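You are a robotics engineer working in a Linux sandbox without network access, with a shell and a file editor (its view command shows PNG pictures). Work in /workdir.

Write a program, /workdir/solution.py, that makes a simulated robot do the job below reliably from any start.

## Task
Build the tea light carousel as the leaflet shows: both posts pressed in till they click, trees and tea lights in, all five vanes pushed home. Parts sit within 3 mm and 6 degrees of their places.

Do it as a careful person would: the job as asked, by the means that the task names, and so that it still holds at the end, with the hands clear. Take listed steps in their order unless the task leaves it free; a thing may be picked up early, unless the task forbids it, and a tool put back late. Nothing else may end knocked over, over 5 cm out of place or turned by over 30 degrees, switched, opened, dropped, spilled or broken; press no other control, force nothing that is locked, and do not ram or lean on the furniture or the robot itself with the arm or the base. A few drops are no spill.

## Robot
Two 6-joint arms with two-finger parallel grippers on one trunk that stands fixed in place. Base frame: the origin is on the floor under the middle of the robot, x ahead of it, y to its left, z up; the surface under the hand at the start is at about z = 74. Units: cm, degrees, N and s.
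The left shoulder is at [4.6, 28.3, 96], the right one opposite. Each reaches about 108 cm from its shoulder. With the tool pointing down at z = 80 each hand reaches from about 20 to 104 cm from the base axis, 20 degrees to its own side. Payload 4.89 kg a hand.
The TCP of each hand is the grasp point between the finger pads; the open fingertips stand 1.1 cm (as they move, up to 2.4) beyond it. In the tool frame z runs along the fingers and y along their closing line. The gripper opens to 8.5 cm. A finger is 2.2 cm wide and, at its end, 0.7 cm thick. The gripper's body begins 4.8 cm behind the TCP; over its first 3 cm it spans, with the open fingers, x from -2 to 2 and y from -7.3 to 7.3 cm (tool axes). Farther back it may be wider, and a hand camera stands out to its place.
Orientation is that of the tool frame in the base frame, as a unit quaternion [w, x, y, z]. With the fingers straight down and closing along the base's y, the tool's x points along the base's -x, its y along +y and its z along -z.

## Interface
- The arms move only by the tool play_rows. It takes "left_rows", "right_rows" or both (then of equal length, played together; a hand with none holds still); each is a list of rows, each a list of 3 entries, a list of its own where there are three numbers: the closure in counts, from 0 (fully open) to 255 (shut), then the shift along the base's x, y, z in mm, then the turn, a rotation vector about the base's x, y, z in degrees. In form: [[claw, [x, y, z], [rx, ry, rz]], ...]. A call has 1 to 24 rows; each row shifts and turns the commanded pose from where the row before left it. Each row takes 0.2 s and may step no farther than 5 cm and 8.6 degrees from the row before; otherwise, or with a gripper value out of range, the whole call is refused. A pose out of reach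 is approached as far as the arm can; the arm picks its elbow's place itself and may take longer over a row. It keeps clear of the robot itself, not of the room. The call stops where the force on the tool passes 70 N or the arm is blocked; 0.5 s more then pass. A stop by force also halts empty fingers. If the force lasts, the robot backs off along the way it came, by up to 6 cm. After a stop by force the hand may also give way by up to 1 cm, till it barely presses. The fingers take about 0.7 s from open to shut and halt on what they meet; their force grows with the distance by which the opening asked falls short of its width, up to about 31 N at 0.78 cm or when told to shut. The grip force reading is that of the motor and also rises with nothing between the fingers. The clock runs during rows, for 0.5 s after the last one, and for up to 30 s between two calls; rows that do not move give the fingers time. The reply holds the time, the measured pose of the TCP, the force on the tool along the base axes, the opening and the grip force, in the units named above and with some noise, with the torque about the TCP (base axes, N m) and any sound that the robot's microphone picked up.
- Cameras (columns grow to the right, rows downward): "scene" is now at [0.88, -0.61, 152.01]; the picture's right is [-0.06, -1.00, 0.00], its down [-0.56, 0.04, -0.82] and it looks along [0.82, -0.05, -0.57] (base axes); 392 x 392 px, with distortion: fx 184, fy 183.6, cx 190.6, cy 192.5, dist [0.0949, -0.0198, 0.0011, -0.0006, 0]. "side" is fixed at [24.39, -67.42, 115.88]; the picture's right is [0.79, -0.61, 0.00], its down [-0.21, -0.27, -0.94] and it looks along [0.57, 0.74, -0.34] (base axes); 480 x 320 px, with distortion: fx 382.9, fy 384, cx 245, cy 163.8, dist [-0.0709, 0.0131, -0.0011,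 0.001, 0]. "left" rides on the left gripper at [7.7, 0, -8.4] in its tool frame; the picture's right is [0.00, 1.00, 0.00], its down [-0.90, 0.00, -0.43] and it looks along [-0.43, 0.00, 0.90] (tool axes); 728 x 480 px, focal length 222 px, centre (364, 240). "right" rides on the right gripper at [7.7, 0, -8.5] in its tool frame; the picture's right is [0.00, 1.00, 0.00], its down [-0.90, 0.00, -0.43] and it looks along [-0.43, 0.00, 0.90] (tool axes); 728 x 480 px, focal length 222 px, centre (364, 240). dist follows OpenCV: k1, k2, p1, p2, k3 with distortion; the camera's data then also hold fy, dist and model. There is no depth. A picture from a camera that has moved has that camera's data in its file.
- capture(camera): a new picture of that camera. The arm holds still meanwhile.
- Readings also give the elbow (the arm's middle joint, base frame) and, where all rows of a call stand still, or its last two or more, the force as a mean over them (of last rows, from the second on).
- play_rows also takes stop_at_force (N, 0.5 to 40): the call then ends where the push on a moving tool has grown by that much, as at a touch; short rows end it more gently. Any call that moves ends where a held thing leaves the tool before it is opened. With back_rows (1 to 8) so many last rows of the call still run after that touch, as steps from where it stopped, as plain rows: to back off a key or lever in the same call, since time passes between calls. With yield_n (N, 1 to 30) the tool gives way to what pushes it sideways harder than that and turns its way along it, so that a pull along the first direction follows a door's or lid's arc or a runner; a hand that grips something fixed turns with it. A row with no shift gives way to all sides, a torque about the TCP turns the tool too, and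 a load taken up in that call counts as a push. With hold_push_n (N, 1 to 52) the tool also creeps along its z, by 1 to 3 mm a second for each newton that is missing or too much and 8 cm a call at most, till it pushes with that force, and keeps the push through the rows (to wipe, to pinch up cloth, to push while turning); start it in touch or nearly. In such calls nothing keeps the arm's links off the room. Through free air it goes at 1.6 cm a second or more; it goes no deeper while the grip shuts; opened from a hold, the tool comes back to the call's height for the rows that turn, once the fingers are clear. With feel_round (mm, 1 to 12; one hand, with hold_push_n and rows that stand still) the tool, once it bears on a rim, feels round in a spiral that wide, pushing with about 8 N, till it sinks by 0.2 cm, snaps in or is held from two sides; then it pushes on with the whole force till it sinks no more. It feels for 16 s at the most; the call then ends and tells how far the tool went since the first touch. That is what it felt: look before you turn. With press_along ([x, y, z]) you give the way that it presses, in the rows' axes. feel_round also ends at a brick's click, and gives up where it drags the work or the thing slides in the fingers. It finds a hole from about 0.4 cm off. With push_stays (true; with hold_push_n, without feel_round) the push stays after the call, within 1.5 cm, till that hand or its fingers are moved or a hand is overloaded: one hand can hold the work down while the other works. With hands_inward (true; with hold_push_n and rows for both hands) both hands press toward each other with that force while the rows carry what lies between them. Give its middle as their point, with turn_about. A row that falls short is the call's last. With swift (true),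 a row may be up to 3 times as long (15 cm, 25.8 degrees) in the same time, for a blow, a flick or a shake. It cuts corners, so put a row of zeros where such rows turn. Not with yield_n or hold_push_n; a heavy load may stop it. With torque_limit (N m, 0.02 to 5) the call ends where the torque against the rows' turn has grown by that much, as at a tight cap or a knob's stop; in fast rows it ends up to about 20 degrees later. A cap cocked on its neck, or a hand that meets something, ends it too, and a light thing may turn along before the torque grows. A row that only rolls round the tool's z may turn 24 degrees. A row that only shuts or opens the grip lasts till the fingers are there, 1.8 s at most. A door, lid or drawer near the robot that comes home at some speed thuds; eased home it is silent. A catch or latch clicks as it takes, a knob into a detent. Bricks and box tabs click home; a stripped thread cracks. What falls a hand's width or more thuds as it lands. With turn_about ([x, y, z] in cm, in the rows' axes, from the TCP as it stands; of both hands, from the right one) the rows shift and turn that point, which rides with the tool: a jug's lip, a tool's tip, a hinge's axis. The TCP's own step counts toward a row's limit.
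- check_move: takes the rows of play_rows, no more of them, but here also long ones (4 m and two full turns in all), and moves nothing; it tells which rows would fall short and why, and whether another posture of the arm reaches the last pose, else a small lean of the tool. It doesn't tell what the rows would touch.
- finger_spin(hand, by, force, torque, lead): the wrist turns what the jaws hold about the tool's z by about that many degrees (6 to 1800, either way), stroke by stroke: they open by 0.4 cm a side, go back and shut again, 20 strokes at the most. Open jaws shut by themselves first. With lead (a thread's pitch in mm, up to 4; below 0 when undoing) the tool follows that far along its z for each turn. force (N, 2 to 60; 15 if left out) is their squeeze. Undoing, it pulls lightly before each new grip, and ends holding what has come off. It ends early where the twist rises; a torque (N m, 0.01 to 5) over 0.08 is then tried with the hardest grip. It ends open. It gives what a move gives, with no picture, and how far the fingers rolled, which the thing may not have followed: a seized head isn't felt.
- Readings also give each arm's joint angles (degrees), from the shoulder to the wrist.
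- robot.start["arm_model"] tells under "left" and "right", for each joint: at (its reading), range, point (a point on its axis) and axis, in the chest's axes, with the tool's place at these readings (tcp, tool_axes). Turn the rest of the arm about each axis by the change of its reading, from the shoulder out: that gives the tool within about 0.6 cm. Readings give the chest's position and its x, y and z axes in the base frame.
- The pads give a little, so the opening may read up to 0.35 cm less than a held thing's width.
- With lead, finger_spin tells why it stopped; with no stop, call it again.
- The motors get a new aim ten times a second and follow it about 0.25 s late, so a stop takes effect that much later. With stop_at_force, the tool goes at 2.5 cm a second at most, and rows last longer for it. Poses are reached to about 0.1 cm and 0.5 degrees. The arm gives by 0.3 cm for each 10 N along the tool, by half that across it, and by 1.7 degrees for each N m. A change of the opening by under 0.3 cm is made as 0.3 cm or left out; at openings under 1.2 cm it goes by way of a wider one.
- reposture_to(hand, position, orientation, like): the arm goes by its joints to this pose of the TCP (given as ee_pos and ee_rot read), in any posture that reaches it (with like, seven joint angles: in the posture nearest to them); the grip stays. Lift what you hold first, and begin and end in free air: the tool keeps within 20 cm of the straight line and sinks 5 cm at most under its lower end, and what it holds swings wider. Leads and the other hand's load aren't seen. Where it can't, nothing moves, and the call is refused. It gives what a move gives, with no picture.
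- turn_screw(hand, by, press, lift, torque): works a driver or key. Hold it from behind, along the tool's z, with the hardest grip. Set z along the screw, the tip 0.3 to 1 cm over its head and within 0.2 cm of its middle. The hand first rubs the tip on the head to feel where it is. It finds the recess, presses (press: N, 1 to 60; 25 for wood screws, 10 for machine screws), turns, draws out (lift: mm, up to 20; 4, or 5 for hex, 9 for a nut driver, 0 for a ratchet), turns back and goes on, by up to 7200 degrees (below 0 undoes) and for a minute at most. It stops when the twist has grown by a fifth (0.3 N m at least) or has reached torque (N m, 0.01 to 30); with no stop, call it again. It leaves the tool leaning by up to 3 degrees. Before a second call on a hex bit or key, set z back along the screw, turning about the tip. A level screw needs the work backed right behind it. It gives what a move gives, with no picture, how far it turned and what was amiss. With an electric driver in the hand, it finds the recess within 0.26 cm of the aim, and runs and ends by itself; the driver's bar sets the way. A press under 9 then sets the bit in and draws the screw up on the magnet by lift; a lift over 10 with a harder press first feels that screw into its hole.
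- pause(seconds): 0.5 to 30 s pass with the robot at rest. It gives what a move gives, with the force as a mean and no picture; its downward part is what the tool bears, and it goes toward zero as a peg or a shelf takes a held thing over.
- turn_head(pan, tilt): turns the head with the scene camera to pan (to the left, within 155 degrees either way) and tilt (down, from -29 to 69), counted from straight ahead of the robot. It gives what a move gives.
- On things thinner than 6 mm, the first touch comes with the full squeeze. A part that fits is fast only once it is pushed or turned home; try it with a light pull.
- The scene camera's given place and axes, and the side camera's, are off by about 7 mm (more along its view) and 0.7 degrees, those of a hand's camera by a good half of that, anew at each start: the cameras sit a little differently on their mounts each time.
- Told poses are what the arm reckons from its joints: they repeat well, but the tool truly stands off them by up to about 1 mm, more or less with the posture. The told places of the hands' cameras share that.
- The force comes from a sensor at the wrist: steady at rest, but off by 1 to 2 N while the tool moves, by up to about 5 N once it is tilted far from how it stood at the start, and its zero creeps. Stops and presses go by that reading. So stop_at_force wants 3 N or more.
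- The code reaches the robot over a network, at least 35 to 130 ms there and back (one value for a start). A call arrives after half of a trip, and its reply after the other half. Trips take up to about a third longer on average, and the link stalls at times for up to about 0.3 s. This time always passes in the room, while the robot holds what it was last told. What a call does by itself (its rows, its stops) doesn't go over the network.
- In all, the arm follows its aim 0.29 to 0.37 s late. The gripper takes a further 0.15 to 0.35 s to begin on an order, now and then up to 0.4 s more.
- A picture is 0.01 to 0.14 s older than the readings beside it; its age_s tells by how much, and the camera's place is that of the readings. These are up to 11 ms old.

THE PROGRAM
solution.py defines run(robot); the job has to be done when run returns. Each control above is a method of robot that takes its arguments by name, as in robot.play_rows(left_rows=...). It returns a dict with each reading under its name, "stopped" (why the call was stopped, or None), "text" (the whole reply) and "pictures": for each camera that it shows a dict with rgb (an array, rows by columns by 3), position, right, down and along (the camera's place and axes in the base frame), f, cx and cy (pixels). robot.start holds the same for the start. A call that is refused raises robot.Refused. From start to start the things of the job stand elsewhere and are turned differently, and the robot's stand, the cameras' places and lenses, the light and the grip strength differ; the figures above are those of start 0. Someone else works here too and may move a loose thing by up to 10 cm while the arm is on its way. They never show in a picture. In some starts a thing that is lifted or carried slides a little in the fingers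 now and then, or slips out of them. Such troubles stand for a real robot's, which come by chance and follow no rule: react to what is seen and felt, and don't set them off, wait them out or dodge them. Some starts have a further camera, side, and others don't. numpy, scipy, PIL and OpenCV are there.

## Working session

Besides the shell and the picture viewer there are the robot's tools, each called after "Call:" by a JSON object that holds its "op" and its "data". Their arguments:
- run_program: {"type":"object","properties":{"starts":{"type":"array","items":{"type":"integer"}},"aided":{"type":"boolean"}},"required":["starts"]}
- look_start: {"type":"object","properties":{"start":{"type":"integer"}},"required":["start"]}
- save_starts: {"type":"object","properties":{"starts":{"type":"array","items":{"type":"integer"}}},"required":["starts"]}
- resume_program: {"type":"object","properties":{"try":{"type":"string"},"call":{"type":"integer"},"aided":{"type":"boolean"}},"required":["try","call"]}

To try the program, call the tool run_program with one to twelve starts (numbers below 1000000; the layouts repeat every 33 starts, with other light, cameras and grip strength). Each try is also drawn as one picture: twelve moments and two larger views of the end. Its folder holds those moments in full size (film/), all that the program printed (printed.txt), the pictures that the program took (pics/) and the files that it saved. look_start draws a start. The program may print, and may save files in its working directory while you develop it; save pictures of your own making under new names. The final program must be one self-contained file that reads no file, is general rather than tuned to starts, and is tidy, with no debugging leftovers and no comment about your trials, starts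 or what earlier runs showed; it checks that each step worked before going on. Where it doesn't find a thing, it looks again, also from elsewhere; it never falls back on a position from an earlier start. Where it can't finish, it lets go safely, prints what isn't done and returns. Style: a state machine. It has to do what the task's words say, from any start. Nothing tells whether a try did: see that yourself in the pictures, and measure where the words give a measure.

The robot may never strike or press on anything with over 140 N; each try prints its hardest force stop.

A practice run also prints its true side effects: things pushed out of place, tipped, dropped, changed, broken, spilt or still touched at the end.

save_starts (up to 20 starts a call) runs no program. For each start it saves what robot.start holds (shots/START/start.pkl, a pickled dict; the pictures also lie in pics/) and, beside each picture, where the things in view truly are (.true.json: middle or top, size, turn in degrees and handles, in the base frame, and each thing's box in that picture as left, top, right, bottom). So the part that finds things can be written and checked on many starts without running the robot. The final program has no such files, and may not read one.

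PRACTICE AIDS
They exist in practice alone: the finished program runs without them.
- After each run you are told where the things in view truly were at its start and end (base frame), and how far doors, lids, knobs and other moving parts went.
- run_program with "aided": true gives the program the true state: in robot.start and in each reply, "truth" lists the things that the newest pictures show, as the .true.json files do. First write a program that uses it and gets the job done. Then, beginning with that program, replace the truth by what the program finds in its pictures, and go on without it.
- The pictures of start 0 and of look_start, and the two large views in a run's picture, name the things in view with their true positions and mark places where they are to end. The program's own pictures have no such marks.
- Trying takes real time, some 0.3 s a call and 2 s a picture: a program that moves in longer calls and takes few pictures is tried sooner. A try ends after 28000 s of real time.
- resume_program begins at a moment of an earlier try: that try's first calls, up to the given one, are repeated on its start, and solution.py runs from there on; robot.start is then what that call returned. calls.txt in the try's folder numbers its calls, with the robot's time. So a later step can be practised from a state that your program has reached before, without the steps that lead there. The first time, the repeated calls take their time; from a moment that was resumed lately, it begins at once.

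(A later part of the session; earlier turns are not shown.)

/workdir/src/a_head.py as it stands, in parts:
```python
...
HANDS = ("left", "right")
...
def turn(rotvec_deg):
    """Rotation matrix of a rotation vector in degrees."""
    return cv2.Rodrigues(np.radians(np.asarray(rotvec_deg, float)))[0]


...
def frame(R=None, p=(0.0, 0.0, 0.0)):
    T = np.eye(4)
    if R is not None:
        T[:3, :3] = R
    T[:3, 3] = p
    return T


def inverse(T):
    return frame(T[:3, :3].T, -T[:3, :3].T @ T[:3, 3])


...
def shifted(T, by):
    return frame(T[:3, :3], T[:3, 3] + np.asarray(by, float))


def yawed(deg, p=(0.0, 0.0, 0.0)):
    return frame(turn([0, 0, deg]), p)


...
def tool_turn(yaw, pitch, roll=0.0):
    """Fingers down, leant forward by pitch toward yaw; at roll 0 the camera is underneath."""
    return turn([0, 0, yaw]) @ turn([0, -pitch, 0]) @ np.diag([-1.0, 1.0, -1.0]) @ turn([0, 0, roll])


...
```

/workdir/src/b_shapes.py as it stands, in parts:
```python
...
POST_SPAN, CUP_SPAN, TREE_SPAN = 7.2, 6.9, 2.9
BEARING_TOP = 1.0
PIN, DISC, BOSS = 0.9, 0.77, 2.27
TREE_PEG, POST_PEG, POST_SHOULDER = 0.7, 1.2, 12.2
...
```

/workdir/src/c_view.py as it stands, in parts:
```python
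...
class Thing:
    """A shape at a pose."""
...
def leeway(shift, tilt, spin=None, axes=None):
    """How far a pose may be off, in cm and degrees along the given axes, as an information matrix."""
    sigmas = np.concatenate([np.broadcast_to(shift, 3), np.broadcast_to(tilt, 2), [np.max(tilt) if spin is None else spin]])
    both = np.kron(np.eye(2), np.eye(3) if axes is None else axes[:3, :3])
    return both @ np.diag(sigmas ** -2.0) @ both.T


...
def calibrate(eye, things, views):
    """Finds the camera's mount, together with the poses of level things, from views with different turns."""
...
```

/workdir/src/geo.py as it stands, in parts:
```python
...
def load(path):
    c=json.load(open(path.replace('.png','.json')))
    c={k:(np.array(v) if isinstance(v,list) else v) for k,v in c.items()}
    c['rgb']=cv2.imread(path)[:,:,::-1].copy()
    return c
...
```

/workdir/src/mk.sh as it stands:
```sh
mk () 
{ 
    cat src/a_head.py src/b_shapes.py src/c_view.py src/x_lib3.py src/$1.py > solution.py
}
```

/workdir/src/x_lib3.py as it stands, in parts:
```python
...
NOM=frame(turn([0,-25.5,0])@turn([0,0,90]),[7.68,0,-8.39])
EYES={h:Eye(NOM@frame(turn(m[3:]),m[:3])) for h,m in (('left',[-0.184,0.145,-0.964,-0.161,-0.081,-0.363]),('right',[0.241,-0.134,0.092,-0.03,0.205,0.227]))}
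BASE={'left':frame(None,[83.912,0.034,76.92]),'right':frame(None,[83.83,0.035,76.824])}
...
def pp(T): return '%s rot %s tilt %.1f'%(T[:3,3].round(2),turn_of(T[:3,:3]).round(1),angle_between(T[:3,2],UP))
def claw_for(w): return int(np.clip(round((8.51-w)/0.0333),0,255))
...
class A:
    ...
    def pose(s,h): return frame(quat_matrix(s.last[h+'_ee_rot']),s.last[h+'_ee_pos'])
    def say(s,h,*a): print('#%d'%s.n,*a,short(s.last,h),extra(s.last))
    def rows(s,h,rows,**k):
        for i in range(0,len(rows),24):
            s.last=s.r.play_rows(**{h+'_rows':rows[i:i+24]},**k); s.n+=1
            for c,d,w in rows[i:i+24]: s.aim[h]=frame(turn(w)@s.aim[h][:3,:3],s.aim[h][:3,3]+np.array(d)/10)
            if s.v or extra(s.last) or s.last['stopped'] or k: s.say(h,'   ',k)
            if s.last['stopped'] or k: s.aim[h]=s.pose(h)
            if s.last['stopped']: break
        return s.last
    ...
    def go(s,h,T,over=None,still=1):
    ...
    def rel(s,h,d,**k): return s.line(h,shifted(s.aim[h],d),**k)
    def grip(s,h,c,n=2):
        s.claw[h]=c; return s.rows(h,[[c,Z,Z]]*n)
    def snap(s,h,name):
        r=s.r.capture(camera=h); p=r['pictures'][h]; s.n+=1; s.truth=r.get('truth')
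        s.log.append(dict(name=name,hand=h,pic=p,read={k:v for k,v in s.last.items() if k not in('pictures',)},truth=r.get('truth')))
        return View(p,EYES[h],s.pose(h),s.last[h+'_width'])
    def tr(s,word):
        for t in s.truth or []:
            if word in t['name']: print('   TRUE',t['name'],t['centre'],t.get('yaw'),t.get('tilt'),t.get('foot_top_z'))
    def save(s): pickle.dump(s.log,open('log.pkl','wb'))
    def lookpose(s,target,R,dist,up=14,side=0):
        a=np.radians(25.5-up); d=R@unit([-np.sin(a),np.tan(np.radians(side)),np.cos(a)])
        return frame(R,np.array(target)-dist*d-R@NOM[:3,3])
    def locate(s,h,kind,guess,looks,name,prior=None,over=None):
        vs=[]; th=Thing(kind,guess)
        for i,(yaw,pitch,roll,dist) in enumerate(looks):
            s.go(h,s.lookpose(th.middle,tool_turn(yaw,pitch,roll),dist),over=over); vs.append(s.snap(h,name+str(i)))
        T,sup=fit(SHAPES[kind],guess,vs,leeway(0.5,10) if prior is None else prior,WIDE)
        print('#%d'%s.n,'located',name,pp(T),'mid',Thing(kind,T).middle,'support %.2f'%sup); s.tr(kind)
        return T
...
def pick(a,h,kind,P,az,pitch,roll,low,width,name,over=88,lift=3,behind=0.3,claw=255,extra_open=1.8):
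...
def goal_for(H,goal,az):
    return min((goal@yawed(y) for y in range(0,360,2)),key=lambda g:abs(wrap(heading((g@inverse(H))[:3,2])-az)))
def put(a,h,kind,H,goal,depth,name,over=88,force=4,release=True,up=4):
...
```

Call:
{"op": "run_program", "data": {"starts": [0,1,2,3,4,33,66,99], "aided": true}}

```text
start 0: the program ran to its end; ended at 199 s after 125 calls; force stops 0; side effects: none; picture: runs/012_start0/film.png
truly, at the start (base frame, cm): carousel turntable middle [73.7, 25.9, 76.5], turned 100.0 degrees; wooden tree middle [78.0, 34.0, 77.5], turned 178.0 degrees; beeswax tea light middle [68.4, -19.0, 75.7], turned -90.0 degrees; wooden tree middle [82.0, 16.9, 77.5], turned 5.0 degrees; beeswax tea light middle [75.2, -38.1, 75.4], turned 61.0 degrees; carousel bridge middle [64.9, -6.7, 75.4], turned -107.0 degrees; carousel spindle middle [90.4, 26.0, 82.4], turned -90.0 degrees; carousel hub middle [79.6, -14.5, 75.9], turned -176.0 degrees; carousel vane middle [89.7, -17.5, 75.7], turned 0.0 degrees; carousel vane middle [89.7, -24.5, 75.7], turned 0.0 degrees; carousel vane middle [89.7, -31.5, 75.7], turned 0.0 degrees; carousel vane middle [78.7, -24.5, 75.7], turned 0.0 degrees; carousel vane middle [78.7, -31.5, 75.7], turned 0.0 degrees; carousel post middle [90.4, 33.0, 81.7], turned -90.0 degrees; carousel post middle [90.4, 19.0, 81.7], turned -90.0 degrees; carousel project board middle [80.4, 0.0, 75.1], turned -90.0 degrees
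truly, at the end (base frame, cm): carousel turntable middle [73.7, 25.9, 76.5], turned 100.0 degrees; wooden tree middle [78.0, 34.0, 77.5], turned 178.0 degrees; beeswax tea light middle [68.4, -19.0, 75.7], turned -90.0 degrees; wooden tree middle [82.0, 16.9, 77.5], turned 5.0 degrees; beeswax tea light middle [75.2, -38.2, 75.3], turned 61.0 degrees; carousel bridge middle [64.9, -6.7, 75.4], turned -107.0 degrees; carousel spindle middle [90.4, 26.0, 82.4], turned -90.0 degrees; carousel hub middle [77.7, -17.5, 75.9], turned -176.0 degrees; carousel vane middle [89.7, -17.5, 75.7], turned 0.0 degrees; carousel vane middle [89.7, -24.5, 75.7], turned 0.0 degrees; carousel vane middle [89.7, -31.5, 75.7], turned 0.0 degrees; carousel vane middle [78.7, -24.5, 75.7], turned 0.0 degrees; carousel vane middle [78.7, -31.5, 75.7], turned 0.0 degrees; carousel post middle [90.4, 33.0, 81.7], turned -90.0 degrees; carousel post middle [90.4, 19.0, 81.7], turned -90.0 degrees; carousel base middle [83.9, 0.0, 76.4], turned -90.0 degrees
 . . . . . . . . . [9 low 0.15 d[-0.7 -0.7 -4. ] tilt 0 w2.99 stopped in row 10  t0 136] . . . .

start 1: the program ran to its end; ended at 192 s after 126 calls; force stops 0; side effects: none; picture: runs/012_start1/film.png
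truly, at the start (base frame, cm): carousel turntable middle [72.8, 26.1, 76.5], turned -74.0 degrees; wooden tree middle [85.5, 43.5, 74.9], turned -39.0 degrees; beeswax tea light middle [71.4, -18.5, 75.7], turned -16.0 degrees; wooden tree middle [81.5, 17.4, 77.5], turned 31.0 degrees; beeswax tea light middle [74.2, -37.7, 75.5], turned -87.0 degrees; carousel bridge middle [62.6, 6.8, 75.2], turned -84.0 degrees; carousel spindle middle [90.4, 26.0, 82.4], turned -90.0 degrees; carousel hub middle [80.7, -15.9, 75.9], turned -1.0 degrees; carousel vane middle [89.7, -17.5, 75.7], turned 0.0 degrees; carousel vane middle [89.7, -24.5, 75.7], turned 0.0 degrees; carousel vane middle [89.7, -31.5, 75.7], turned 0.0 degrees; carousel vane middle [78.7, -24.5, 75.7], turned 0.0 degrees; carousel vane middle [78.7, -31.5, 75.7], turned 0.0 degrees; carousel post middle [90.4, 33.0, 81.7], turned -90.0 degrees; carousel post middle [90.4, 19.0, 81.7], turned -90.0 degrees
truly, at the end (base frame, cm): carousel turntable middle [72.8, 26.1, 76.5], turned -74.0 degrees; wooden tree middle [85.5, 43.5, 74.9], turned -39.0 degrees; beeswax tea light middle [71.4, -18.5, 75.7], turned -16.0 degrees; wooden tree middle [81.5, 17.4, 77.5], turned 31.0 degrees; beeswax tea light middle [74.2, -37.8, 75.4], turned -87.0 degrees; carousel bridge middle [62.6, 6.8, 75.2], turned -84.0 degrees; carousel spindle middle [90.4, 26.0, 82.4], turned -90.0 degrees; carousel hub middle [81.1, -16.3, 75.9], turned -2.0 degrees; carousel vane middle [89.7, -17.5, 75.7], turned 0.0 degrees; carousel vane middle [89.7, -24.5, 75.7], turned 0.0 degrees; carousel vane middle [89.7, -31.5, 75.7], turned 0.0 degrees; carousel vane middle [78.7, -24.5, 75.7], turned 0.0 degrees; carousel vane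 middle [78.7, -31.5, 75.7], turned 0.0 degrees; carousel post middle [90.4, 33.0, 81.7], turned -90.0 degrees; carousel post middle [90.4, 19.0, 81.7], turned -90.0 degrees; carousel base middle [83.9, 0.0, 76.4], turned -90.0 degrees
 . . . . . . . . . . . . . .

start 2: the program ran to its end; ended at 207 s after 126 calls; force stops 0; side effects: none; picture: runs/012_start2/film.png
truly, at the start (base frame, cm): carousel turntable middle [80.6, 15.4, 76.5], turned 97.0 degrees; wooden tree middle [89.1, 36.7, 77.5], turned -107.0 degrees; beeswax tea light middle [71.4, -10.4, 75.7], turned 1.0 degrees; wooden tree middle [77.2, 26.5, 77.5], turned 171.0 degrees; beeswax tea light middle [68.4, -31.0, 75.7], turned -139.0 degrees; carousel bridge middle [65.1, 9.6, 75.4], turned 108.0 degrees; carousel spindle middle [90.4, 26.0, 82.4], turned -90.0 degrees; carousel hub middle [78.2, -14.6, 75.9], turned 136.0 degrees; carousel vane middle [89.7, -17.5, 75.7], turned 0.0 degrees; carousel vane middle [89.7, -24.5, 75.7], turned 0.0 degrees; carousel vane middle [89.7, -31.5, 75.7], turned 0.0 degrees; carousel vane middle [78.7, -24.5, 75.7], turned 0.0 degrees; carousel vane middle [78.7, -31.5, 75.7], turned 0.0 degrees; carousel post middle [90.4, 33.0, 81.7], turned -90.0 degrees; carousel post middle [90.4, 19.0, 81.7], turned -90.0 degrees
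truly, at the end (base frame, cm): carousel turntable middle [80.6, 15.5, 76.5], turned 97.0 degrees; wooden tree middle [89.1, 36.7, 77.5], turned -107.0 degrees; beeswax tea light middle [71.4, -10.4, 75.7], turned 1.0 degrees; wooden tree middle [77.2, 26.5, 77.5], turned 171.0 degrees; beeswax tea light middle [68.4, -31.0, 75.7], turned -139.0 degrees; carousel bridge middle [65.1, 9.6, 75.4], turned 108.0 degrees; carousel spindle middle [90.4, 26.0, 82.4], turned -90.0 degrees; carousel hub middle [78.6, -14.8, 75.9], turned 138.0 degrees; carousel vane middle [89.7, -17.5, 75.7], turned 0.0 degrees; carousel vane middle [89.7, -24.5, 75.7], turned 0.0 degrees; carousel vane middle [89.7, -31.5, 75.7], turned 0.0 degrees; carousel vane middle [78.7, -24.5, 75.7], turned 0.0 degrees; carousel vane middle [78.7, -31.5, 75.7], turned 0.0 degrees; carousel post middle [90.4, 33.0, 81.7], turned -90.0 degrees; carousel post middle [90.4, 19.0, 81.7], turned -90.0 degrees; carousel base middle [83.9, 0.0, 76.4], turned -90.0 degrees
 . . . . . . . . . . . . . .

start 3: the program ran to its end; ended at 206 s after 126 calls; force stops 0; side effects: none; picture: runs/012_start3/film.png
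truly, at the start (base frame, cm): carousel turntable middle [87.4, 11.9, 76.5], turned 141.0 degrees; wooden tree middle [89.7, 36.3, 74.9], turned -172.0 degrees; beeswax tea light middle [69.7, -37.5, 75.7], turned 143.0 degrees; wooden tree middle [79.2, 22.5, 77.5], turned 79.0 degrees; beeswax tea light middle [86.0, -42.4, 75.6], turned -12.0 degrees; carousel bridge middle [69.7, -0.2, 75.4], turned -92.0 degrees; carousel spindle middle [95.4, 21.0, 82.4], turned -90.0 degrees; carousel hub middle [82.7, -18.5, 75.9], turned 176.0 degrees; carousel vane middle [94.7, -22.5, 75.7], turned 0.0 degrees; carousel vane middle [94.7, -29.5, 75.7], turned 0.0 degrees; carousel vane middle [94.7, -36.5, 75.7], turned 0.0 degrees; carousel vane middle [83.7, -29.5, 75.7], turned 0.0 degrees; carousel vane middle [83.7, -36.5, 75.7], turned 0.0 degrees; carousel post middle [95.4, 28.0, 81.7], turned -90.0 degrees; carousel post middle [95.4, 14.0, 81.7], turned -90.0 degrees
truly, at the end (base frame, cm): carousel turntable middle [87.4, 11.9, 76.5], turned 141.0 degrees; wooden tree middle [89.7, 36.3, 74.9], turned -172.0 degrees; beeswax tea light middle [69.7, -37.5, 75.7], turned 143.0 degrees; wooden tree middle [79.2, 22.5, 77.5], turned 79.0 degrees; beeswax tea light middle [86.0, -42.5, 75.6], turned -13.0 degrees; carousel bridge middle [69.7, -0.2, 75.4], turned -92.0 degrees; carousel spindle middle [95.4, 21.0, 82.4], turned -90.0 degrees; carousel hub middle [82.9, -18.5, 75.9], turned 177.0 degrees; carousel vane middle [94.7, -22.5, 75.7], turned 0.0 degrees; carousel vane middle [94.7, -29.5, 75.7], turned 0.0 degrees; carousel vane middle [94.7, -36.5, 75.7], turned 0.0 degrees; carousel vane middle [83.7, -29.5, 75.7], turned 0.0 degrees; carousel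 vane middle [83.7, -36.5, 75.7], turned 0.0 degrees; carousel post middle [95.4, 28.0, 81.7], turned -90.0 degrees; carousel post middle [95.4, 14.0, 81.7], turned -90.0 degrees; carousel base middle [88.9, -5.0, 76.4], turned -90.0 degrees
 . . . . . . . . . . . . . .

start 4: the program ran to its end; ended at 197 s after 126 calls; force stops 0; side effects: none; picture: runs/012_start4/film.png
truly, at the start (base frame, cm): carousel turntable middle [74.4, 14.0, 76.8], turned -90.0 degrees; wooden tree middle [73.2, 27.8, 77.5], turned 141.0 degrees; beeswax tea light middle [64.3, -26.6, 75.7], turned -17.0 degrees; wooden tree middle [82.2, 15.4, 77.5], turned 119.0 degrees; beeswax tea light middle [92.9, -44.4, 74.8], turned 150.0 degrees; carousel bridge middle [65.4, -10.9, 75.4], turned 76.0 degrees; carousel spindle middle [90.4, 21.0, 82.4], turned -90.0 degrees; carousel hub middle [79.9, -22.5, 75.9], turned -70.0 degrees; carousel vane middle [89.7, -22.5, 75.7], turned 0.0 degrees; carousel vane middle [89.7, -29.5, 75.7], turned 0.0 degrees; carousel vane middle [89.7, -36.5, 75.7], turned 0.0 degrees; carousel vane middle [78.7, -29.5, 75.7], turned 0.0 degrees; carousel vane middle [78.7, -36.5, 75.7], turned 0.0 degrees; carousel post middle [90.4, 28.0, 81.7], turned -90.0 degrees; carousel post middle [90.4, 14.0, 81.7], turned -90.0 degrees; carousel project board middle [80.4, -5.0, 75.1], turned -90.0 degrees
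truly, at the end (base frame, cm): carousel turntable middle [74.4, 14.0, 76.8], turned -90.0 degrees; wooden tree middle [73.2, 27.8, 77.5], turned 141.0 degrees; beeswax tea light middle [64.3, -26.6, 75.7], turned -17.0 degrees; wooden tree middle [82.2, 15.4, 77.5], turned 119.0 degrees; beeswax tea light middle [92.9, -44.4, 74.8], turned 150.0 degrees; carousel bridge middle [65.4, -10.9, 75.4], turned 76.0 degrees; carousel spindle middle [90.4, 21.0, 82.4], turned -90.0 degrees; carousel hub middle [79.7, -22.3, 75.9], turned -72.0 degrees; carousel vane middle [89.7, -22.5, 75.7], turned 0.0 degrees; carousel vane middle [89.7, -29.5, 75.7], turned 0.0 degrees; carousel vane middle [89.7, -36.5, 75.7], turned 0.0 degrees; carousel vane middle [78.7, -29.5, 75.7], turned 0.0 degrees; carousel vane middle [78.7, -36.5, 75.7], turned 0.0 degrees; carousel post middle [90.4, 28.0, 81.7], turned -90.0 degrees; carousel post middle [90.4, 14.0, 81.7], turned -90.0 degrees; carousel base middle [83.9, -5.0, 76.4], turned -90.0 degrees
 . . . . . . . . . . . . . .

start 33: the program ran to its end; ended at 205 s after 126 calls; force stops 0; side effects: none; picture: runs/012_start33/film.png
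truly, at the start (base frame, cm): carousel turntable middle [73.7, 25.9, 76.5], turned 100.0 degrees; wooden tree middle [78.0, 34.0, 77.5], turned 178.0 degrees; beeswax tea light middle [68.4, -19.0, 75.7], turned -90.0 degrees; wooden tree middle [82.0, 16.9, 77.5], turned 5.0 degrees; beeswax tea light middle [75.2, -38.1, 75.4], turned 61.0 degrees; carousel bridge middle [64.9, -6.7, 75.4], turned -107.0 degrees; carousel spindle middle [90.4, 26.0, 82.4], turned -90.0 degrees; carousel hub middle [79.6, -14.5, 75.9], turned -176.0 degrees; carousel vane middle [89.7, -17.5, 75.7], turned 0.0 degrees; carousel vane middle [89.7, -24.5, 75.7], turned 0.0 degrees; carousel vane middle [89.7, -31.5, 75.7], turned 0.0 degrees; carousel vane middle [78.7, -24.5, 75.7], turned 0.0 degrees; carousel vane middle [78.7, -31.5, 75.7], turned 0.0 degrees; carousel post middle [90.4, 33.0, 81.7], turned -90.0 degrees; carousel post middle [90.4, 19.0, 81.7], turned -90.0 degrees; carousel project board middle [80.4, 0.0, 75.1], turned -90.0 degrees
truly, at the end (base frame, cm): carousel turntable middle [73.7, 25.9, 76.5], turned 100.0 degrees; wooden tree middle [78.0, 34.0, 77.5], turned 178.0 degrees; beeswax tea light middle [68.4, -19.0, 75.7], turned -90.0 degrees; wooden tree middle [82.0, 16.9, 77.5], turned 5.0 degrees; beeswax tea light middle [75.2, -38.2, 75.3], turned 61.0 degrees; carousel bridge middle [64.9, -6.7, 75.4], turned -107.0 degrees; carousel spindle middle [90.4, 26.0, 82.4], turned -90.0 degrees; carousel hub middle [79.8, -14.2, 75.9], turned -175.0 degrees; carousel vane middle [89.7, -17.5, 75.7], turned 0.0 degrees; carousel vane middle [89.7, -24.5, 75.7], turned 0.0 degrees; carousel vane middle [89.7, -31.5, 75.7], turned 0.0 degrees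; carousel vane middle [78.7, -24.5, 75.7], turned 0.0 degrees; carousel vane middle [78.7, -31.5, 75.7], turned 0.0 degrees; carousel post middle [90.4, 33.0, 81.7], turned -90.0 degrees; carousel post middle [90.4, 19.0, 81.7], turned -90.0 degrees; carousel base middle [83.9, 0.0, 76.4], turned -90.0 degrees
 . . . . . . . . . . . . . .

start 66: the program ran to its end; ended at 200 s after 126 calls; force stops 0; side effects: none; picture: runs/012_start66/film.png
truly, at the start (base frame, cm): carousel turntable middle [73.7, 25.9, 76.5], turned 100.0 degrees; wooden tree middle [78.0, 34.0, 77.5], turned 178.0 degrees; beeswax tea light middle [68.4, -19.0, 75.7], turned -90.0 degrees; wooden tree middle [82.0, 16.9, 77.5], turned 5.0 degrees; beeswax tea light middle [75.2, -38.1, 75.4], turned 61.0 degrees; carousel bridge middle [64.9, -6.7, 75.4], turned -107.0 degrees; carousel spindle middle [90.4, 26.0, 82.4], turned -90.0 degrees; carousel hub middle [79.6, -14.5, 75.9], turned -176.0 degrees; carousel vane middle [89.7, -17.5, 75.7], turned 0.0 degrees; carousel vane middle [89.7, -24.5, 75.7], turned 0.0 degrees; carousel vane middle [89.7, -31.5, 75.7], turned 0.0 degrees; carousel vane middle [78.7, -24.5, 75.7], turned 0.0 degrees; carousel vane middle [78.7, -31.5, 75.7], turned 0.0 degrees; carousel post middle [90.4, 33.0, 81.7], turned -90.0 degrees; carousel post middle [90.4, 19.0, 81.7], turned -90.0 degrees; carousel project board middle [80.4, 0.0, 75.1], turned -90.0 degrees
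truly, at the end (base frame, cm): carousel turntable middle [73.7, 25.9, 76.5], turned 100.0 degrees; wooden tree middle [78.0, 34.0, 77.5], turned 178.0 degrees; beeswax tea light middle [68.4, -19.0, 75.7], turned -90.0 degrees; wooden tree middle [82.0, 16.9, 77.5], turned 5.0 degrees; beeswax tea light middle [75.2, -38.2, 75.3], turned 61.0 degrees; carousel bridge middle [64.9, -6.7, 75.4], turned -107.0 degrees; carousel spindle middle [90.4, 26.0, 82.4], turned -90.0 degrees; carousel hub middle [79.9, -14.5, 75.9], turned -176.0 degrees; carousel vane middle [89.7, -17.5, 75.7], turned 0.0 degrees; carousel vane middle [89.7, -24.5, 75.7], turned 0.0 degrees; carousel vane middle [89.7, -31.5, 75.7], turned 0.0 degrees; carousel vane middle [78.7, -24.5, 75.7], turned 0.0 degrees; carousel vane middle [78.7, -31.5, 75.7], turned 0.0 degrees; carousel post middle [90.4, 33.0, 81.7], turned -90.0 degrees; carousel post middle [90.4, 19.0, 81.7], turned -90.0 degrees; carousel base middle [83.9, 0.0, 76.4], turned -90.0 degrees
 . . . . . . . . . . . . . .

start 99: the program ran to its end; ended at 213 s after 127 calls; force stops 0; side effects: none; picture: runs/012_start99/film.png
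truly, at the start (base frame, cm): carousel turntable middle [73.7, 25.9, 76.5], turned 100.0 degrees; wooden tree middle [78.0, 34.0, 77.5], turned 178.0 degrees; beeswax tea light middle [68.4, -19.0, 75.7], turned -90.0 degrees; wooden tree middle [82.0, 16.9, 77.5], turned 5.0 degrees; beeswax tea light middle [75.2, -38.1, 75.4], turned 61.0 degrees; carousel bridge middle [64.9, -6.7, 75.4], turned -107.0 degrees; carousel spindle middle [90.4, 26.0, 82.4], turned -90.0 degrees; carousel hub middle [79.6, -14.5, 75.9], turned -176.0 degrees; carousel vane middle [89.7, -17.5, 75.7], turned 0.0 degrees; carousel vane middle [89.7, -24.5, 75.7], turned 0.0 degrees; carousel vane middle [89.7, -31.5, 75.7], turned 0.0 degrees; carousel vane middle [78.7, -24.5, 75.7], turned 0.0 degrees; carousel vane middle [78.7, -31.5, 75.7], turned 0.0 degrees; carousel post middle [90.4, 33.0, 81.7], turned -90.0 degrees; carousel post middle [90.4, 19.0, 81.7], turned -90.0 degrees
truly, at the end (base frame, cm): carousel turntable middle [73.7, 25.9, 76.5], turned 100.0 degrees; wooden tree middle [78.0, 34.0, 77.5], turned 178.0 degrees; beeswax tea light middle [68.4, -19.0, 75.7], turned -90.0 degrees; wooden tree middle [82.0, 16.9, 77.5], turned 5.0 degrees; beeswax tea light middle [75.2, -38.2, 75.3], turned 61.0 degrees; carousel bridge middle [64.9, -6.7, 75.4], turned -107.0 degrees; carousel spindle middle [90.4, 26.0, 82.4], turned -90.0 degrees; carousel hub middle [72.9, -9.5, 75.9], turned -171.0 degrees; carousel vane middle [89.7, -17.5, 75.7], turned 0.0 degrees; carousel vane middle [89.7, -24.5, 75.7], turned 0.0 degrees; carousel vane middle [89.7, -31.5, 75.7], turned 0.0 degrees; carousel vane middle [78.7, -24.5, 75.7], turned 0.0 degrees; carousel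 vane middle [78.7, -31.5, 75.7], turned 0.0 degrees; carousel post middle [90.4, 33.0, 81.7], turned -90.0 degrees; carousel post middle [90.4, 19.0, 81.7], turned -90.0 degrees; carousel project board middle [80.4, 0.0, 75.1], turned -90.0 degrees
 [0 low 0.90 d[-6.5  4.1 -2.9] tilt 0 w0.00  t0 10] . . . . . . . . . . . . .
```

```bash
cd /workdir; cat >> src/x_lib3.py <<'EOF'
def calib(a):
    C=np.array([83.9,0,77])
    for h,sg in (('right',1),('left',-1)):
        EYES[h].mount=NOM.copy(); vs=[]
        for i,(yaw,pitch,roll,dist,up) in enumerate([(0,10,0,20,20),(20,45,0,16,14),(-20,35,0,17,18),(25,25,70,19,18),(25,35,150,19,14)]):
            a.go(h,a.lookpose(C,tool_turn(sg*yaw,pitch,sg*roll),dist,up),over=92 if h=='left' else 88); vs.append(a.snap(h,'cal%s%d'%(h[0],i)))
        b=Thing('base',frame(None,[83.9,0,76.87])); print(h,calibrate(EYES[h],[b],vs),pp(b.pose),pp(inverse(NOM)@EYES[h].mount)); BASE[h]=b.pose
        a.go(h,frame(tool_turn(0,20),[66,-28*sg,96]),over=96)
    pickle.dump(({h:EYES[h].mount for h in HANDS},BASE),open('cal.pkl','wb'))
def loadcal(p):
    m,b=pickle.load(open(p,'rb')); BASE.update(b)
    for h in HANDS: EYES[h].mount=m[h]
def run(robot):
    a=A(robot,dict(CLAW))
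    try: job(a)
    except SystemExit as e: print(e)
    finally: a.save()
CLAW={'left':0,'right':0}
EOF
cat > src/e3.py <<'EOF'

def job(a):
    calib(a); h='left'
    P=a.locate(h,'turntable',frame(turn([-9.2,11.3,99]),[73.66,25.81,75.89]),[(-10,30,0,17),(-10,20,-100,17)],'turn',leeway(0.5,5,5),over=90)
    H=pick(a,h,'turntable',P,-10,25,0,DISC+0.15,2.15,'turn')
    put(a,h,'turntable',H,BASE[h]@yawed(90,(0,0,BEARING_TOP)),PIN,'turn')
    TT=a.locate(h,'turntable',BASE[h]@yawed(90,(0,0,BEARING_TOP)),[(-28,35,0,17),(-28,30,-100,17)],'turnset',leeway(0.1,1,5))
    for i,(c,sg,az) in enumerate((((82,16.9),-1,-10),((78,34),1,-10))):
        P=a.locate(h,'tree',frame(None,[*c,74.9]),[(az,35,0,15),(az,25,-100,17)],'tree%d'%i,leeway(0.5,3,0.1),over=91)
        H=pick(a,h,'tree',P,az,30,0,0.85,2.16,'tree%d'%i,over=88,lift=4)
        goal=goal_for(H,TT@frame(None,[sg*TREE_SPAN,0,DISC-TREE_PEG]),-62)
        put(a,h,'tree',H,goal,TREE_PEG,'tree%d'%i,over=88,up=5)
    a.go(h,frame(tool_turn(0,20),[68,20,96]),over=92)
    h='right'
    for i,(c,sg,az) in enumerate((((68.4,-19,74.9),1,15),((75.2,-38.1,74.7),-1,5))):
        P=a.locate(h,'light',frame(None,c),[(az,25,0,15),(az,15,100,17)],'light%d'%i,leeway(0.5,(1,15)[i],0.1),over=90)
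        H=pick(a,h,'light',P,az,20,0,0.55,3.8,'light%d'%i,over=88,lift=4)
        goal=goal_for(H,BASE[h]@frame(None,[sg*CUP_SPAN,0,0.0]),(85,5)[i])
        put(a,h,'light',H,goal,0.4,'light%d'%i,over=88,up=5)
    a.go(h,frame(tool_turn(0,20),[66,-28,96]),over=92)
EOF
. src/mk.sh; mk e3
```

```text
(no output)
```

Call:
{"op": "run_program", "data": {"starts": [33], "aided": true}}

```text
start 33: the program ran to its end; ended at 206 s after 125 calls; force stops 0; side effects: none; picture: runs/013_start33/film.png
truly, at the start (base frame, cm): carousel turntable middle [73.7, 25.9, 76.5], turned 100.0 degrees; wooden tree middle [78.0, 34.0, 77.5], turned 178.0 degrees; beeswax tea light middle [68.4, -19.0, 75.7], turned -90.0 degrees; wooden tree middle [82.0, 16.9, 77.5], turned 5.0 degrees; beeswax tea light middle [75.2, -38.1, 75.4], turned 61.0 degrees; carousel bridge middle [64.9, -6.7, 75.4], turned -107.0 degrees; carousel spindle middle [90.4, 26.0, 82.4], turned -90.0 degrees; carousel hub middle [79.6, -14.5, 75.9], turned -176.0 degrees; carousel vane middle [89.7, -17.5, 75.7], turned 0.0 degrees; carousel vane middle [89.7, -24.5, 75.7], turned 0.0 degrees; carousel vane middle [89.7, -31.5, 75.7], turned 0.0 degrees; carousel vane middle [78.7, -24.5, 75.7], turned 0.0 degrees; carousel vane middle [78.7, -31.5, 75.7], turned 0.0 degrees; carousel post middle [90.4, 33.0, 81.7], turned -90.0 degrees; carousel post middle [90.4, 19.0, 81.7], turned -90.0 degrees; carousel project board middle [80.4, 0.0, 75.1], turned -90.0 degrees
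truly, at the end (base frame, cm): carousel turntable middle [83.7, 0.0, 78.6], turned 94.0 degrees; wooden tree middle [83.5, 2.9, 80.5], turned 124.0 degrees; beeswax tea light middle [90.5, -0.1, 77.7], turned -21.0 degrees; wooden tree middle [83.9, -2.9, 80.5], turned -48.0 degrees; beeswax tea light middle [76.8, 0.0, 77.7], turned 62.0 degrees; carousel bridge middle [64.9, -6.7, 75.4], turned -107.0 degrees; carousel spindle middle [90.4, 26.0, 82.4], turned -90.0 degrees; carousel hub middle [79.6, -14.5, 75.9], turned -176.0 degrees; carousel vane middle [89.7, -17.5, 75.7], turned 0.0 degrees; carousel vane middle [89.7, -24.5, 75.7], turned 0.0 degrees; carousel vane middle [89.7, -31.5, 75.7], turned 0.0 degrees; carousel vane middle [78.7, -24.5, 75.7], turned 0.0 degrees; carousel vane middle [78.7, -31.5, 75.7], turned 0.0 degrees; carousel post middle [90.4, 33.0, 81.7], turned -90.0 degrees; carousel post middle [90.4, 19.0, 81.7], turned -90.0 degrees; carousel project board middle [80.4, 0.0, 75.1], turned -90.0 degrees
swax tea light [90.7, -0.1, 78.0] -22.0 3 [77.0, 78.9]
   TRUE beeswax tea light [75.2, -38.1, 75.3] 61.0 19 [73.8, 76.9]
   TRUE carousel base [83.9, 0.0, 76.4] -90.0 0 [74.9, 77.9]
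   TRUE carousel turntable [84.0, 0.0, 78.7] 94.0 5 [76.6, 80.7]
expected [90.81 -0.01 77.02] rot [ 0.4 -0.  68. ] tilt 0.4
#103 open r t171.7 p[90.79, -0.18, 80.22] f[1.8, 0.2, 2.2] tq[-0.1, -0.01, 0.04] w4.67 g0.1 stop=None 
   TRUE beeswax tea light [90.5, -0.1, 77.7] -21.0 0 [76.9, 78.5]
   TRUE beeswax tea light [75.2, -38.1, 75.3] 61.0 19 [73.8, 76.9]
#109 located light1 [ 75.12 -37.84  74.48] rot [20.1  5.2 -0. ] tilt 20.8 mid [ 75.22 -38.22  75.51] support 0.85
   TRUE beeswax tea light [90.5, -0.1, 77.7] -21.0 0 [76.9, 78.5]
   TRUE beeswax tea light [75.2, -38.1, 75.3] 61.0 19 [73.8, 76.9]
#111 at r t188.5 p[75.31, -38.91, 77.36] f[0.1, 0.4, 0.5] tq[-0.09, 0.09, 0.03] w5.57 g0.1 stop=None 
#113 gripped r t191.0 p[75.3, -38.92, 77.37] f[0.6, 0.8, 3.0] tq[-0.07, 0.11, 0.01] w3.76 g24.9 stop=None 
#115 lifted r t192.8 p[75.69, -40.24, 81.0] f[0.0, 0.9, 0.0] tq[-0.13, 0.06, -0.01] w3.76 g24.7 stop=None 
in hand 0.7873995553424786 [0.02 0.04 0.1 ] rot [ 0.6 -3.4  1.3] tilt 3.5
   TRUE beeswax tea light [90.5, -0.1, 77.7] -21.0 0 [76.9, 78.5]
   TRUE beeswax tea light [75.6, -39.5, 79.0] 61.0 19 [77.4, 80.6]
over 0.855118131553059 [76.98 -0.01 77.67] rot [-0.1  1.1  1.8] tilt 1.1 goal [76.97 -0.04 76.92] rot [-0. -0.  2.] tilt 0.0
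   TRUE beeswax tea light [90.5, -0.1, 77.7] -21.0 0 [76.9, 78.5]
   TRUE beeswax tea light [77.0, 0.0, 78.5] 64.0 2 [77.6, 79.4]
#120     {'stop_at_force': 4} r t199.9 p[77.03, -0.05, 80.39] f[0.8, 1.0, 1.2] tq[-0.12, 0.12, -0.02] w3.76 g25.3 stop=stopped in row 5 (right hand): the force on the tool changed by as much as was asked; the commanded pose now lies on the row's line, as far along as the tool got stopped in row 5 (right hand): the force on the tool changed by as much as was asked; the commanded pose now lies on the row's line, as far along as the tool got
   TRUE beeswax tea light [90.5, -0.1, 77.7] -21.0 0 [76.9, 78.5]
   TRUE beeswax tea light [77.0, -0.1, 78.2] 64.0 2 [77.4, 79.1]
   TRUE carousel turntable [83.7, 0.0, 78.6] 94.0 0 [77.0, 80.2]
expected [76.92 -0.04 77.43] rot [-0.  -0.1  1.8] tilt 0.1
#122 open r t201.3 p[77.03, -0.05, 80.39] f[0.5, 1.0, 0.9] tq[-0.15, 0.14, -0.02] w4.71 g0.0 stop=None 
   TRUE beeswax tea light [90.5, -0.1, 77.7] -21.0 0 [76.9, 78.5]
   TRUE beeswax tea light [76.8, 0.0, 77.7] 62.0 0 [76.9, 78.5]
```

```bash
cd /workdir; cat > src/pr.sh <<'EOF'
cat /workdir/runs/$(printf %03d $1)_start${2:-*}/printed.txt | sed -e 's/ stop=None//' -e 's/; the commanded pose now lies.*//' -e 's/: the force on the tool changed by as much as was asked/ TOUCH/' -e 's/carousel //' -e 's/wooden //' -e 's/beeswax tea //' | cut -c1-${3:-220}
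EOF
sh src/pr.sh 13; tail -1 runs/013_start33/calls.txt
```

```text
right 0.8470756108638563 [83.87 -0.04 76.92] rot [-0. -0.  0.] tilt 0.0 [ 0.07  0.08 -0.36] rot [ 0.1  0.  -0.2] tilt 0.1
left 0.8192392643310211 [83.9  -0.04 76.86] rot [-0. -0. -0.] tilt 0.0 [ 0.16 -0.01  0.14] rot [0.2 0.1 0.3] tilt 0.2
#28 located turn [73.7  25.72 75.88] rot [-8.8 11.8 98.9] tilt 13.0 mid [73.71 25.88 76.55] support 0.81
   TRUE turntable [73.7, 25.9, 76.5] 100.0 13 [73.8, 79.2]
#30 at l t62.8 p[73.41, 26.6, 79.44] f[0.4, -0.7, 0.9] tq[0.15, 0.12, 0.05] w3.91 g0.1 
#32 gripped l t64.6 p[73.41, 26.61, 79.44] f[0.8, -0.4, 0.8] tq[0.13, 0.11, 0.04] w2.03 g24.9 
#34 lifted l t66.5 p[73.42, 27.25, 82.33] f[0.3, -1.0, -0.6] tq[0.15, 0.02, 0.08] w2.03 g24.9 
in hand 0.8252801223276203 [-0.06 -0.11 -0.16] rot [0.3 0.2 0.1] tilt 0.3
   TRUE turntable [73.8, 26.5, 79.4] 103.0 13 [76.7, 82.1]
over 0.7192176687693562 [83.86 -0.03 79.17] rot [-0.7  0.8 90.1] tilt 0.9 goal [83.9  -0.04 77.86] rot [-0. -0. 90.] tilt 0.0
   TRUE turntable [83.8, 0.0, 79.9] 93.0 0 [78.3, 81.5]
#39     {'stop_at_force': 4} l t74.4 p[83.45, 0.15, 81.63] f[0.0, -0.5, 1.1] tq[0.08, -0.01, 0.07] w2.03 g25.0 stop=stopped in row 12 (left hand) TOUCH
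   TRUE turntable [83.9, 0.0, 78.6] 93.0 0 [77.0, 80.2]
   TRUE base [83.9, 0.0, 76.4] -90.0 0 [74.9, 77.9]
   TRUE turntable [83.9, 0.0, 78.6] 93.0 0 [77.0, 80.2]
expected [83.89 -0.02 77.91] rot [-0.3  0.1 90.1] tilt 0.3
#41 open l t76.0 p[83.45, 0.15, 81.63] f[-0.3, -0.3, 0.4] tq[0.07, -0.02, 0.05] w2.96 g0.1 
   TRUE turntable [83.9, 0.0, 78.6] 93.0 0 [77.0, 80.2]
#47 located turnset [83.9  -0.05 77.9 ] rot [-0.3 -0.2 93.1] tilt 0.3 mid [83.9  -0.05 78.58] support 0.78
   TRUE turntable [83.9, 0.0, 78.6] 93.0 0 [77.0, 80.2]
#51 located tree0 [81.98 16.85 75.03] rot [-0.2 -1.2  0. ] tilt 1.2 mid [81.93 16.86 77.63] support 0.77
   TRUE tree [78.0, 34.0, 77.5] 178.0 0 [74.9, 80.0]
   TRUE tree [82.0, 16.9, 77.5] 5.0 0 [74.9, 80.0]
#53 at l t97.8 p[81.38, 17.04, 78.44] f[-0.1, -0.7, 0.3] tq[0.13, 0.0, 0.09] w3.95 g0.0 
#55 gripped l t99.7 p[81.38, 17.04, 78.44] f[-0.1, -0.5, 0.3] tq[0.12, -0.01, 0.09] w2.20 g24.5 
#57 lifted l t101.5 p[81.27, 17.01, 82.52] f[-0.2, -0.8, -0.3] tq[0.13, -0.04, 0.08] w2.20 g24.7 
in hand 0.8507983889685045 [ 0.07 -0.01 -0.08] rot [ 0.3  0.6 -0. ] tilt 0.6
   TRUE tree [78.0, 34.0, 77.5] 178.0 0 [74.9, 80.0]
   TRUE tree [81.9, 16.9, 81.5] 5.0 0 [79.0, 84.1]
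over 0.8034922835132863 [84.08 -2.93 79.03] rot [  0.5  -0.3 -52.9] tilt 0.6 goal [84.06 -2.94 77.97] rot [  0.1  -0.3 -52.9] tilt 0.3
   TRUE tree [78.0, 34.0, 77.5] 178.0 0 [74.9, 80.0]
   TRUE tree [84.1, -2.9, 81.6] -47.0 1 [79.0, 84.2]
#62     {'stop_at_force': 4} l t109.3 p[83.8, -2.36, 81.44] f[1.2, -1.3, 1.5] tq[0.19, 0.17, -0.01] w2.20 g24.7 stop=stopped in row 10 (left hand) TOUCH
   TRUE tree [78.0, 34.0, 77.5] 178.0 0 [74.9, 80.0]
   TRUE tree [84.1, -2.9, 80.5] -47.0 1 [77.9, 83.1]
   TRUE base [83.9, 0.0, 76.4] -90.0 0 [74.9, 77.9]
   TRUE turntable [83.9, 0.0, 78.6] 94.0 2 [76.8, 80.4]
expected [84.12 -2.94 77.88] rot [  0.5  -0.2 -52.9] tilt 0.5
#64 open l t111.0 p[83.81, -2.29, 81.45] f[0.6, -1.0, 0.5] tq[0.17, 0.13, 0.01] w3.25 g0.1 
   TRUE tree [78.0, 34.0, 77.5] 178.0 0 [74.9, 80.0]
   TRUE tree [84.1, -2.8, 80.5] -47.0 0 [77.9, 83.1]
#70 located tree1 [78.   33.98 75.01] rot [ 0.2 -0.4  0. ] tilt 0.4 mid [77.99 33.97 77.61] support 0.78
   TRUE tree [78.0, 34.0, 77.5] 178.0 0 [74.9, 80.0]
   TRUE tree [84.1, -2.8, 80.5] -47.0 0 [77.9, 83.1]
#72 at l t126.8 p[77.39, 34.09, 78.45] f[-0.2, -0.3, 0.7] tq[0.07, 0.02, 0.07] w3.95 g0.0 
#74 gripped l t128.7 p[77.39, 34.09, 78.45] f[-0.1, -0.3, 0.8] tq[0.08, 0.03, 0.06] w2.20 g25.0 
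#76 lifted l t130.5 p[77.39, 34.08, 82.51] f[-0.3, -0.4, -0.2] tq[0.07, -0.04, 0.05] w2.20 g24.5 
in hand 0.7800649803708859 [ 0.08 -0.02 -0.07] rot [ 0.  -0.1 -0. ] tilt 0.1
   TRUE tree [78.0, 34.0, 81.5] 178.0 0 [79.0, 84.1]
   TRUE tree [84.1, -2.8, 80.5] -47.0 0 [77.9, 83.1]
over 0.8139437390065959 [83.72  2.87 79.  ] rot [  0.5  -0.6 -53.1] tilt 0.7 goal [83.75  2.85 77.96] rot [  0.1  -0.3 -52.9] tilt 0.3
   TRUE tree [83.7, 2.9, 81.6] 125.0 1 [79.0, 84.2]
   TRUE tree [84.1, -2.8, 80.5] -47.0 0 [77.9, 83.1]
#81     {'stop_at_force': 4} l t137.9 p[83.39, 3.48, 81.41] f[0.9, -1.2, 1.2] tq[0.24, 0.16, 0.02] w2.20 g24.5 stop=stopped in row 10 (left hand) TOUCH
   TRUE tree [83.7, 3.0, 80.4] 125.0 1 [77.8, 83.0]
   TRUE tree [84.1, -2.6, 80.8] -47.0 4 [78.1, 83.5]
   TRUE base [83.9, 0.0, 76.4] -90.0 0 [74.9, 77.9]
   TRUE turntable [83.9, 0.1, 78.7] 94.0 4 [76.7, 80.6]
expected [83.7   2.91 77.86] rot [  0.1  -0.5 -53.1] tilt 0.5
#83 open l t139.6 p[83.39, 3.47, 81.42] f[0.5, -1.3, 0.6] tq[0.21, 0.13, 0.04] w3.25 g0.0 
   TRUE tree [83.7, 2.9, 80.5] 124.0 0 [77.9, 83.1]
   TRUE tree [84.1, -2.8, 80.5] -47.0 0 [77.9, 83.1]
#90 located light0 [ 68.47 -19.07  74.76] rot [-0.6 -0.3 -0. ] tilt 0.7 mid [ 68.47 -19.06  75.86] support 0.90
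   TRUE light [68.4, -19.0, 75.7] -90.0 0 [74.9, 76.5]
   TRUE light [75.2, -38.1, 75.4] 61.0 19 [73.8, 76.9]
#92 at r t157.5 p[68.42, -19.04, 77.9] f[0.5, 1.2, 0.7] tq[-0.16, 0.13, -0.01] w5.60 g0.1 
#94 gripped r t160.0 p[68.41, -19.04, 77.91] f[0.3, 1.2, 0.8] tq[-0.18, 0.12, -0.02] w3.69 g24.2 
#96 lifted r t162.0 p[68.4, -19.01, 81.89] f[0.2, 1.5, -0.1] tq[-0.2, 0.05, -0.03] w3.69 g24.9 
in hand 0.8385415643318497 [ 0.01 -0.09 -0.1 ] rot [-1.6  1.7  0. ] tilt 2.3
   TRUE light [68.4, -19.0, 79.7] -90.0 0 [78.9, 80.5]
   TRUE light [75.2, -38.1, 75.3] 61.0 19 [73.8, 76.9]
over 0.8862685172920383 [90.79  0.02 77.77] rot [-0.  -0.1 68. ] tilt 0.1 goal [90.77 -0.04 76.92] rot [-0. -0. 68.] tilt 0.0
   TRUE light [90.7, -0.1, 78.7] -22.0 3 [77.8, 79.7]
   TRUE light [75.2, -38.1, 75.3] 61.0 19 [73.8, 76.9]
#101     {'stop_at_force': 4} r t170.1 p[90.77, -0.17, 80.18] f[0.2, 0.4, 1.4] tq[-0.14, -0.01, 0.03] w3.69 g24.6 stop=stopped in row 9 (right hand) TOUCH
   TRUE light [90.7, -0.1, 78.0] -22.0 3 [77.0, 78.9]
   TRUE light [75.2, -38.1, 75.3] 61.0 19 [73.8, 76.9]
   TRUE base [83.9, 0.0, 76.4] -90.0 0 [74.9, 77.9]
   TRUE turntable [84.0, 0.0, 78.7] 94.0 5 [76.6, 80.7]
expected [90.81 -0.01 77.02] rot [ 0.4 -0.  68. ] tilt 0.4
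#103 open r t171.7 p[90.79, -0.18, 80.22] f[1.8, 0.2, 2.2] tq[-0.1, -0.01, 0.04] w4.67 g0.1 
   TRUE light [90.5, -0.1, 77.7] -21.0 0 [76.9, 78.5]
   TRUE light [75.2, -38.1, 75.3] 61.0 19 [73.8, 76.9]
#109 located light1 [ 75.12 -37.84  74.48] rot [20.1  5.2 -0. ] tilt 20.8 mid [ 75.22 -38.22  75.51] support 0.85
   TRUE light [90.5, -0.1, 77.7] -21.0 0 [76.9, 78.5]
   TRUE light [75.2, -38.1, 75.3] 61.0 19 [73.8, 76.9]
#111 at r t188.5 p[75.31, -38.91, 77.36] f[0.1, 0.4, 0.5] tq[-0.09, 0.09, 0.03] w5.57 g0.1 
#113 gripped r t191.0 p[75.3, -38.92, 77.37] f[0.6, 0.8, 3.0] tq[-0.07, 0.11, 0.01] w3.76 g24.9 
#115 lifted r t192.8 p[75.69, -40.24, 81.0] f[0.0, 0.9, 0.0] tq[-0.13, 0.06, -0.01] w3.76 g24.7 
in hand 0.7873995553424786 [0.02 0.04 0.1 ] rot [ 0.6 -3.4  1.3] tilt 3.5
   TRUE light [90.5, -0.1, 77.7] -21.0 0 [76.9, 78.5]
   TRUE light [75.6, -39.5, 79.0] 61.0 19 [77.4, 80.6]
over 0.855118131553059 [76.98 -0.01 77.67] rot [-0.1  1.1  1.8] tilt 1.1 goal [76.97 -0.04 76.92] rot [-0. -0.  2.] tilt 0.0
   TRUE light [90.5, -0.1, 77.7] -21.0 0 [76.9, 78.5]
   TRUE light [77.0, 0.0, 78.5] 64.0 2 [77.6, 79.4]
#120     {'stop_at_force': 4} r t199.9 p[77.03, -0.05, 80.39] f[0.8, 1.0, 1.2] tq[-0.12, 0.12, -0.02] w3.76 g25.3 stop=stopped in row 5 (right hand) TOUCH
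   TRUE light [90.5, -0.1, 77.7] -21.0 0 [76.9, 78.5]
   TRUE light [77.0, -0.1, 78.2] 64.0 2 [77.4, 79.1]
   TRUE turntable [83.7, 0.0, 78.6] 94.0 0 [77.0, 80.2]
expected [76.92 -0.04 77.43] rot [-0.  -0.1  1.8] tilt 0.1
#122 open r t201.3 p[77.03, -0.05, 80.39] f[0.5, 1.0, 0.9] tq[-0.15, 0.14, -0.02] w4.71 g0.0 
   TRUE light [90.5, -0.1, 77.7] -21.0 0 [76.9, 78.5]
   TRUE light [76.8, 0.0, 77.7] 62.0 0 [76.9, 78.5]
125 205.9 s play_rows
```

```bash
cd /workdir; cat > src/e3.py <<'EOF'

CLAW={'left':claw_for(3.2),'right':claw_for(4.7)}
def job(a):
    loadcal('/workdir/runs/013_start33/cal.pkl'); h='left'
    B=a.locate(h,'base',shifted(BASE[h],[-0.2,0,0]),[(-28,35,0,19),(-60,30,0,19)],'base',leeway((0.3,0.3,0.01),0.01,2),over=92)
    for i,(y,sg) in enumerate(((19,-1),(33,1))):
        P=a.locate(h,'post',frame(None,[90.4,y,75.0]),[(-12,55,0,18),(-40,50,0,18)],'post%d'%i,leeway(0.5,3,0.1),over=96)
        H=pick(a,h,'post',P,-12,45,0,(10,7)[i],1.38,'post%d'%i,over=93,lift=2.5,behind=0)
        goal=goal_for(H,B@frame(None,[0,sg*POST_SPAN,-POST_PEG]),-25)
        put(a,h,'post',H,goal,POST_PEG,'post%d'%i,over=(97,94)[i],release=False)
        for k in range(8):
            a.rows(h,[[255,[0,0,-2],Z],[255,Z,Z],[255,Z,Z]]); a.say(h,'press',k)
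            if 'click' in a.last['text']: break
        a.snap(h,'post%d_pressed'%i); a.tr('post'); a.tr('base')
        a.aim[h]=a.pose(h)
        a.rel(h,[0,0,max(0,a.last[h+'_force'][2])*0.025]); a.say(h,'eased')
        a.grip(h,claw_for(3)); a.snap(h,'post%d_open'%i); a.tr('post')
        a.rel(h,-a.aim[h][:3,2]*6)
EOF
. src/mk.sh; mk e3
```

```text
(no output)
```

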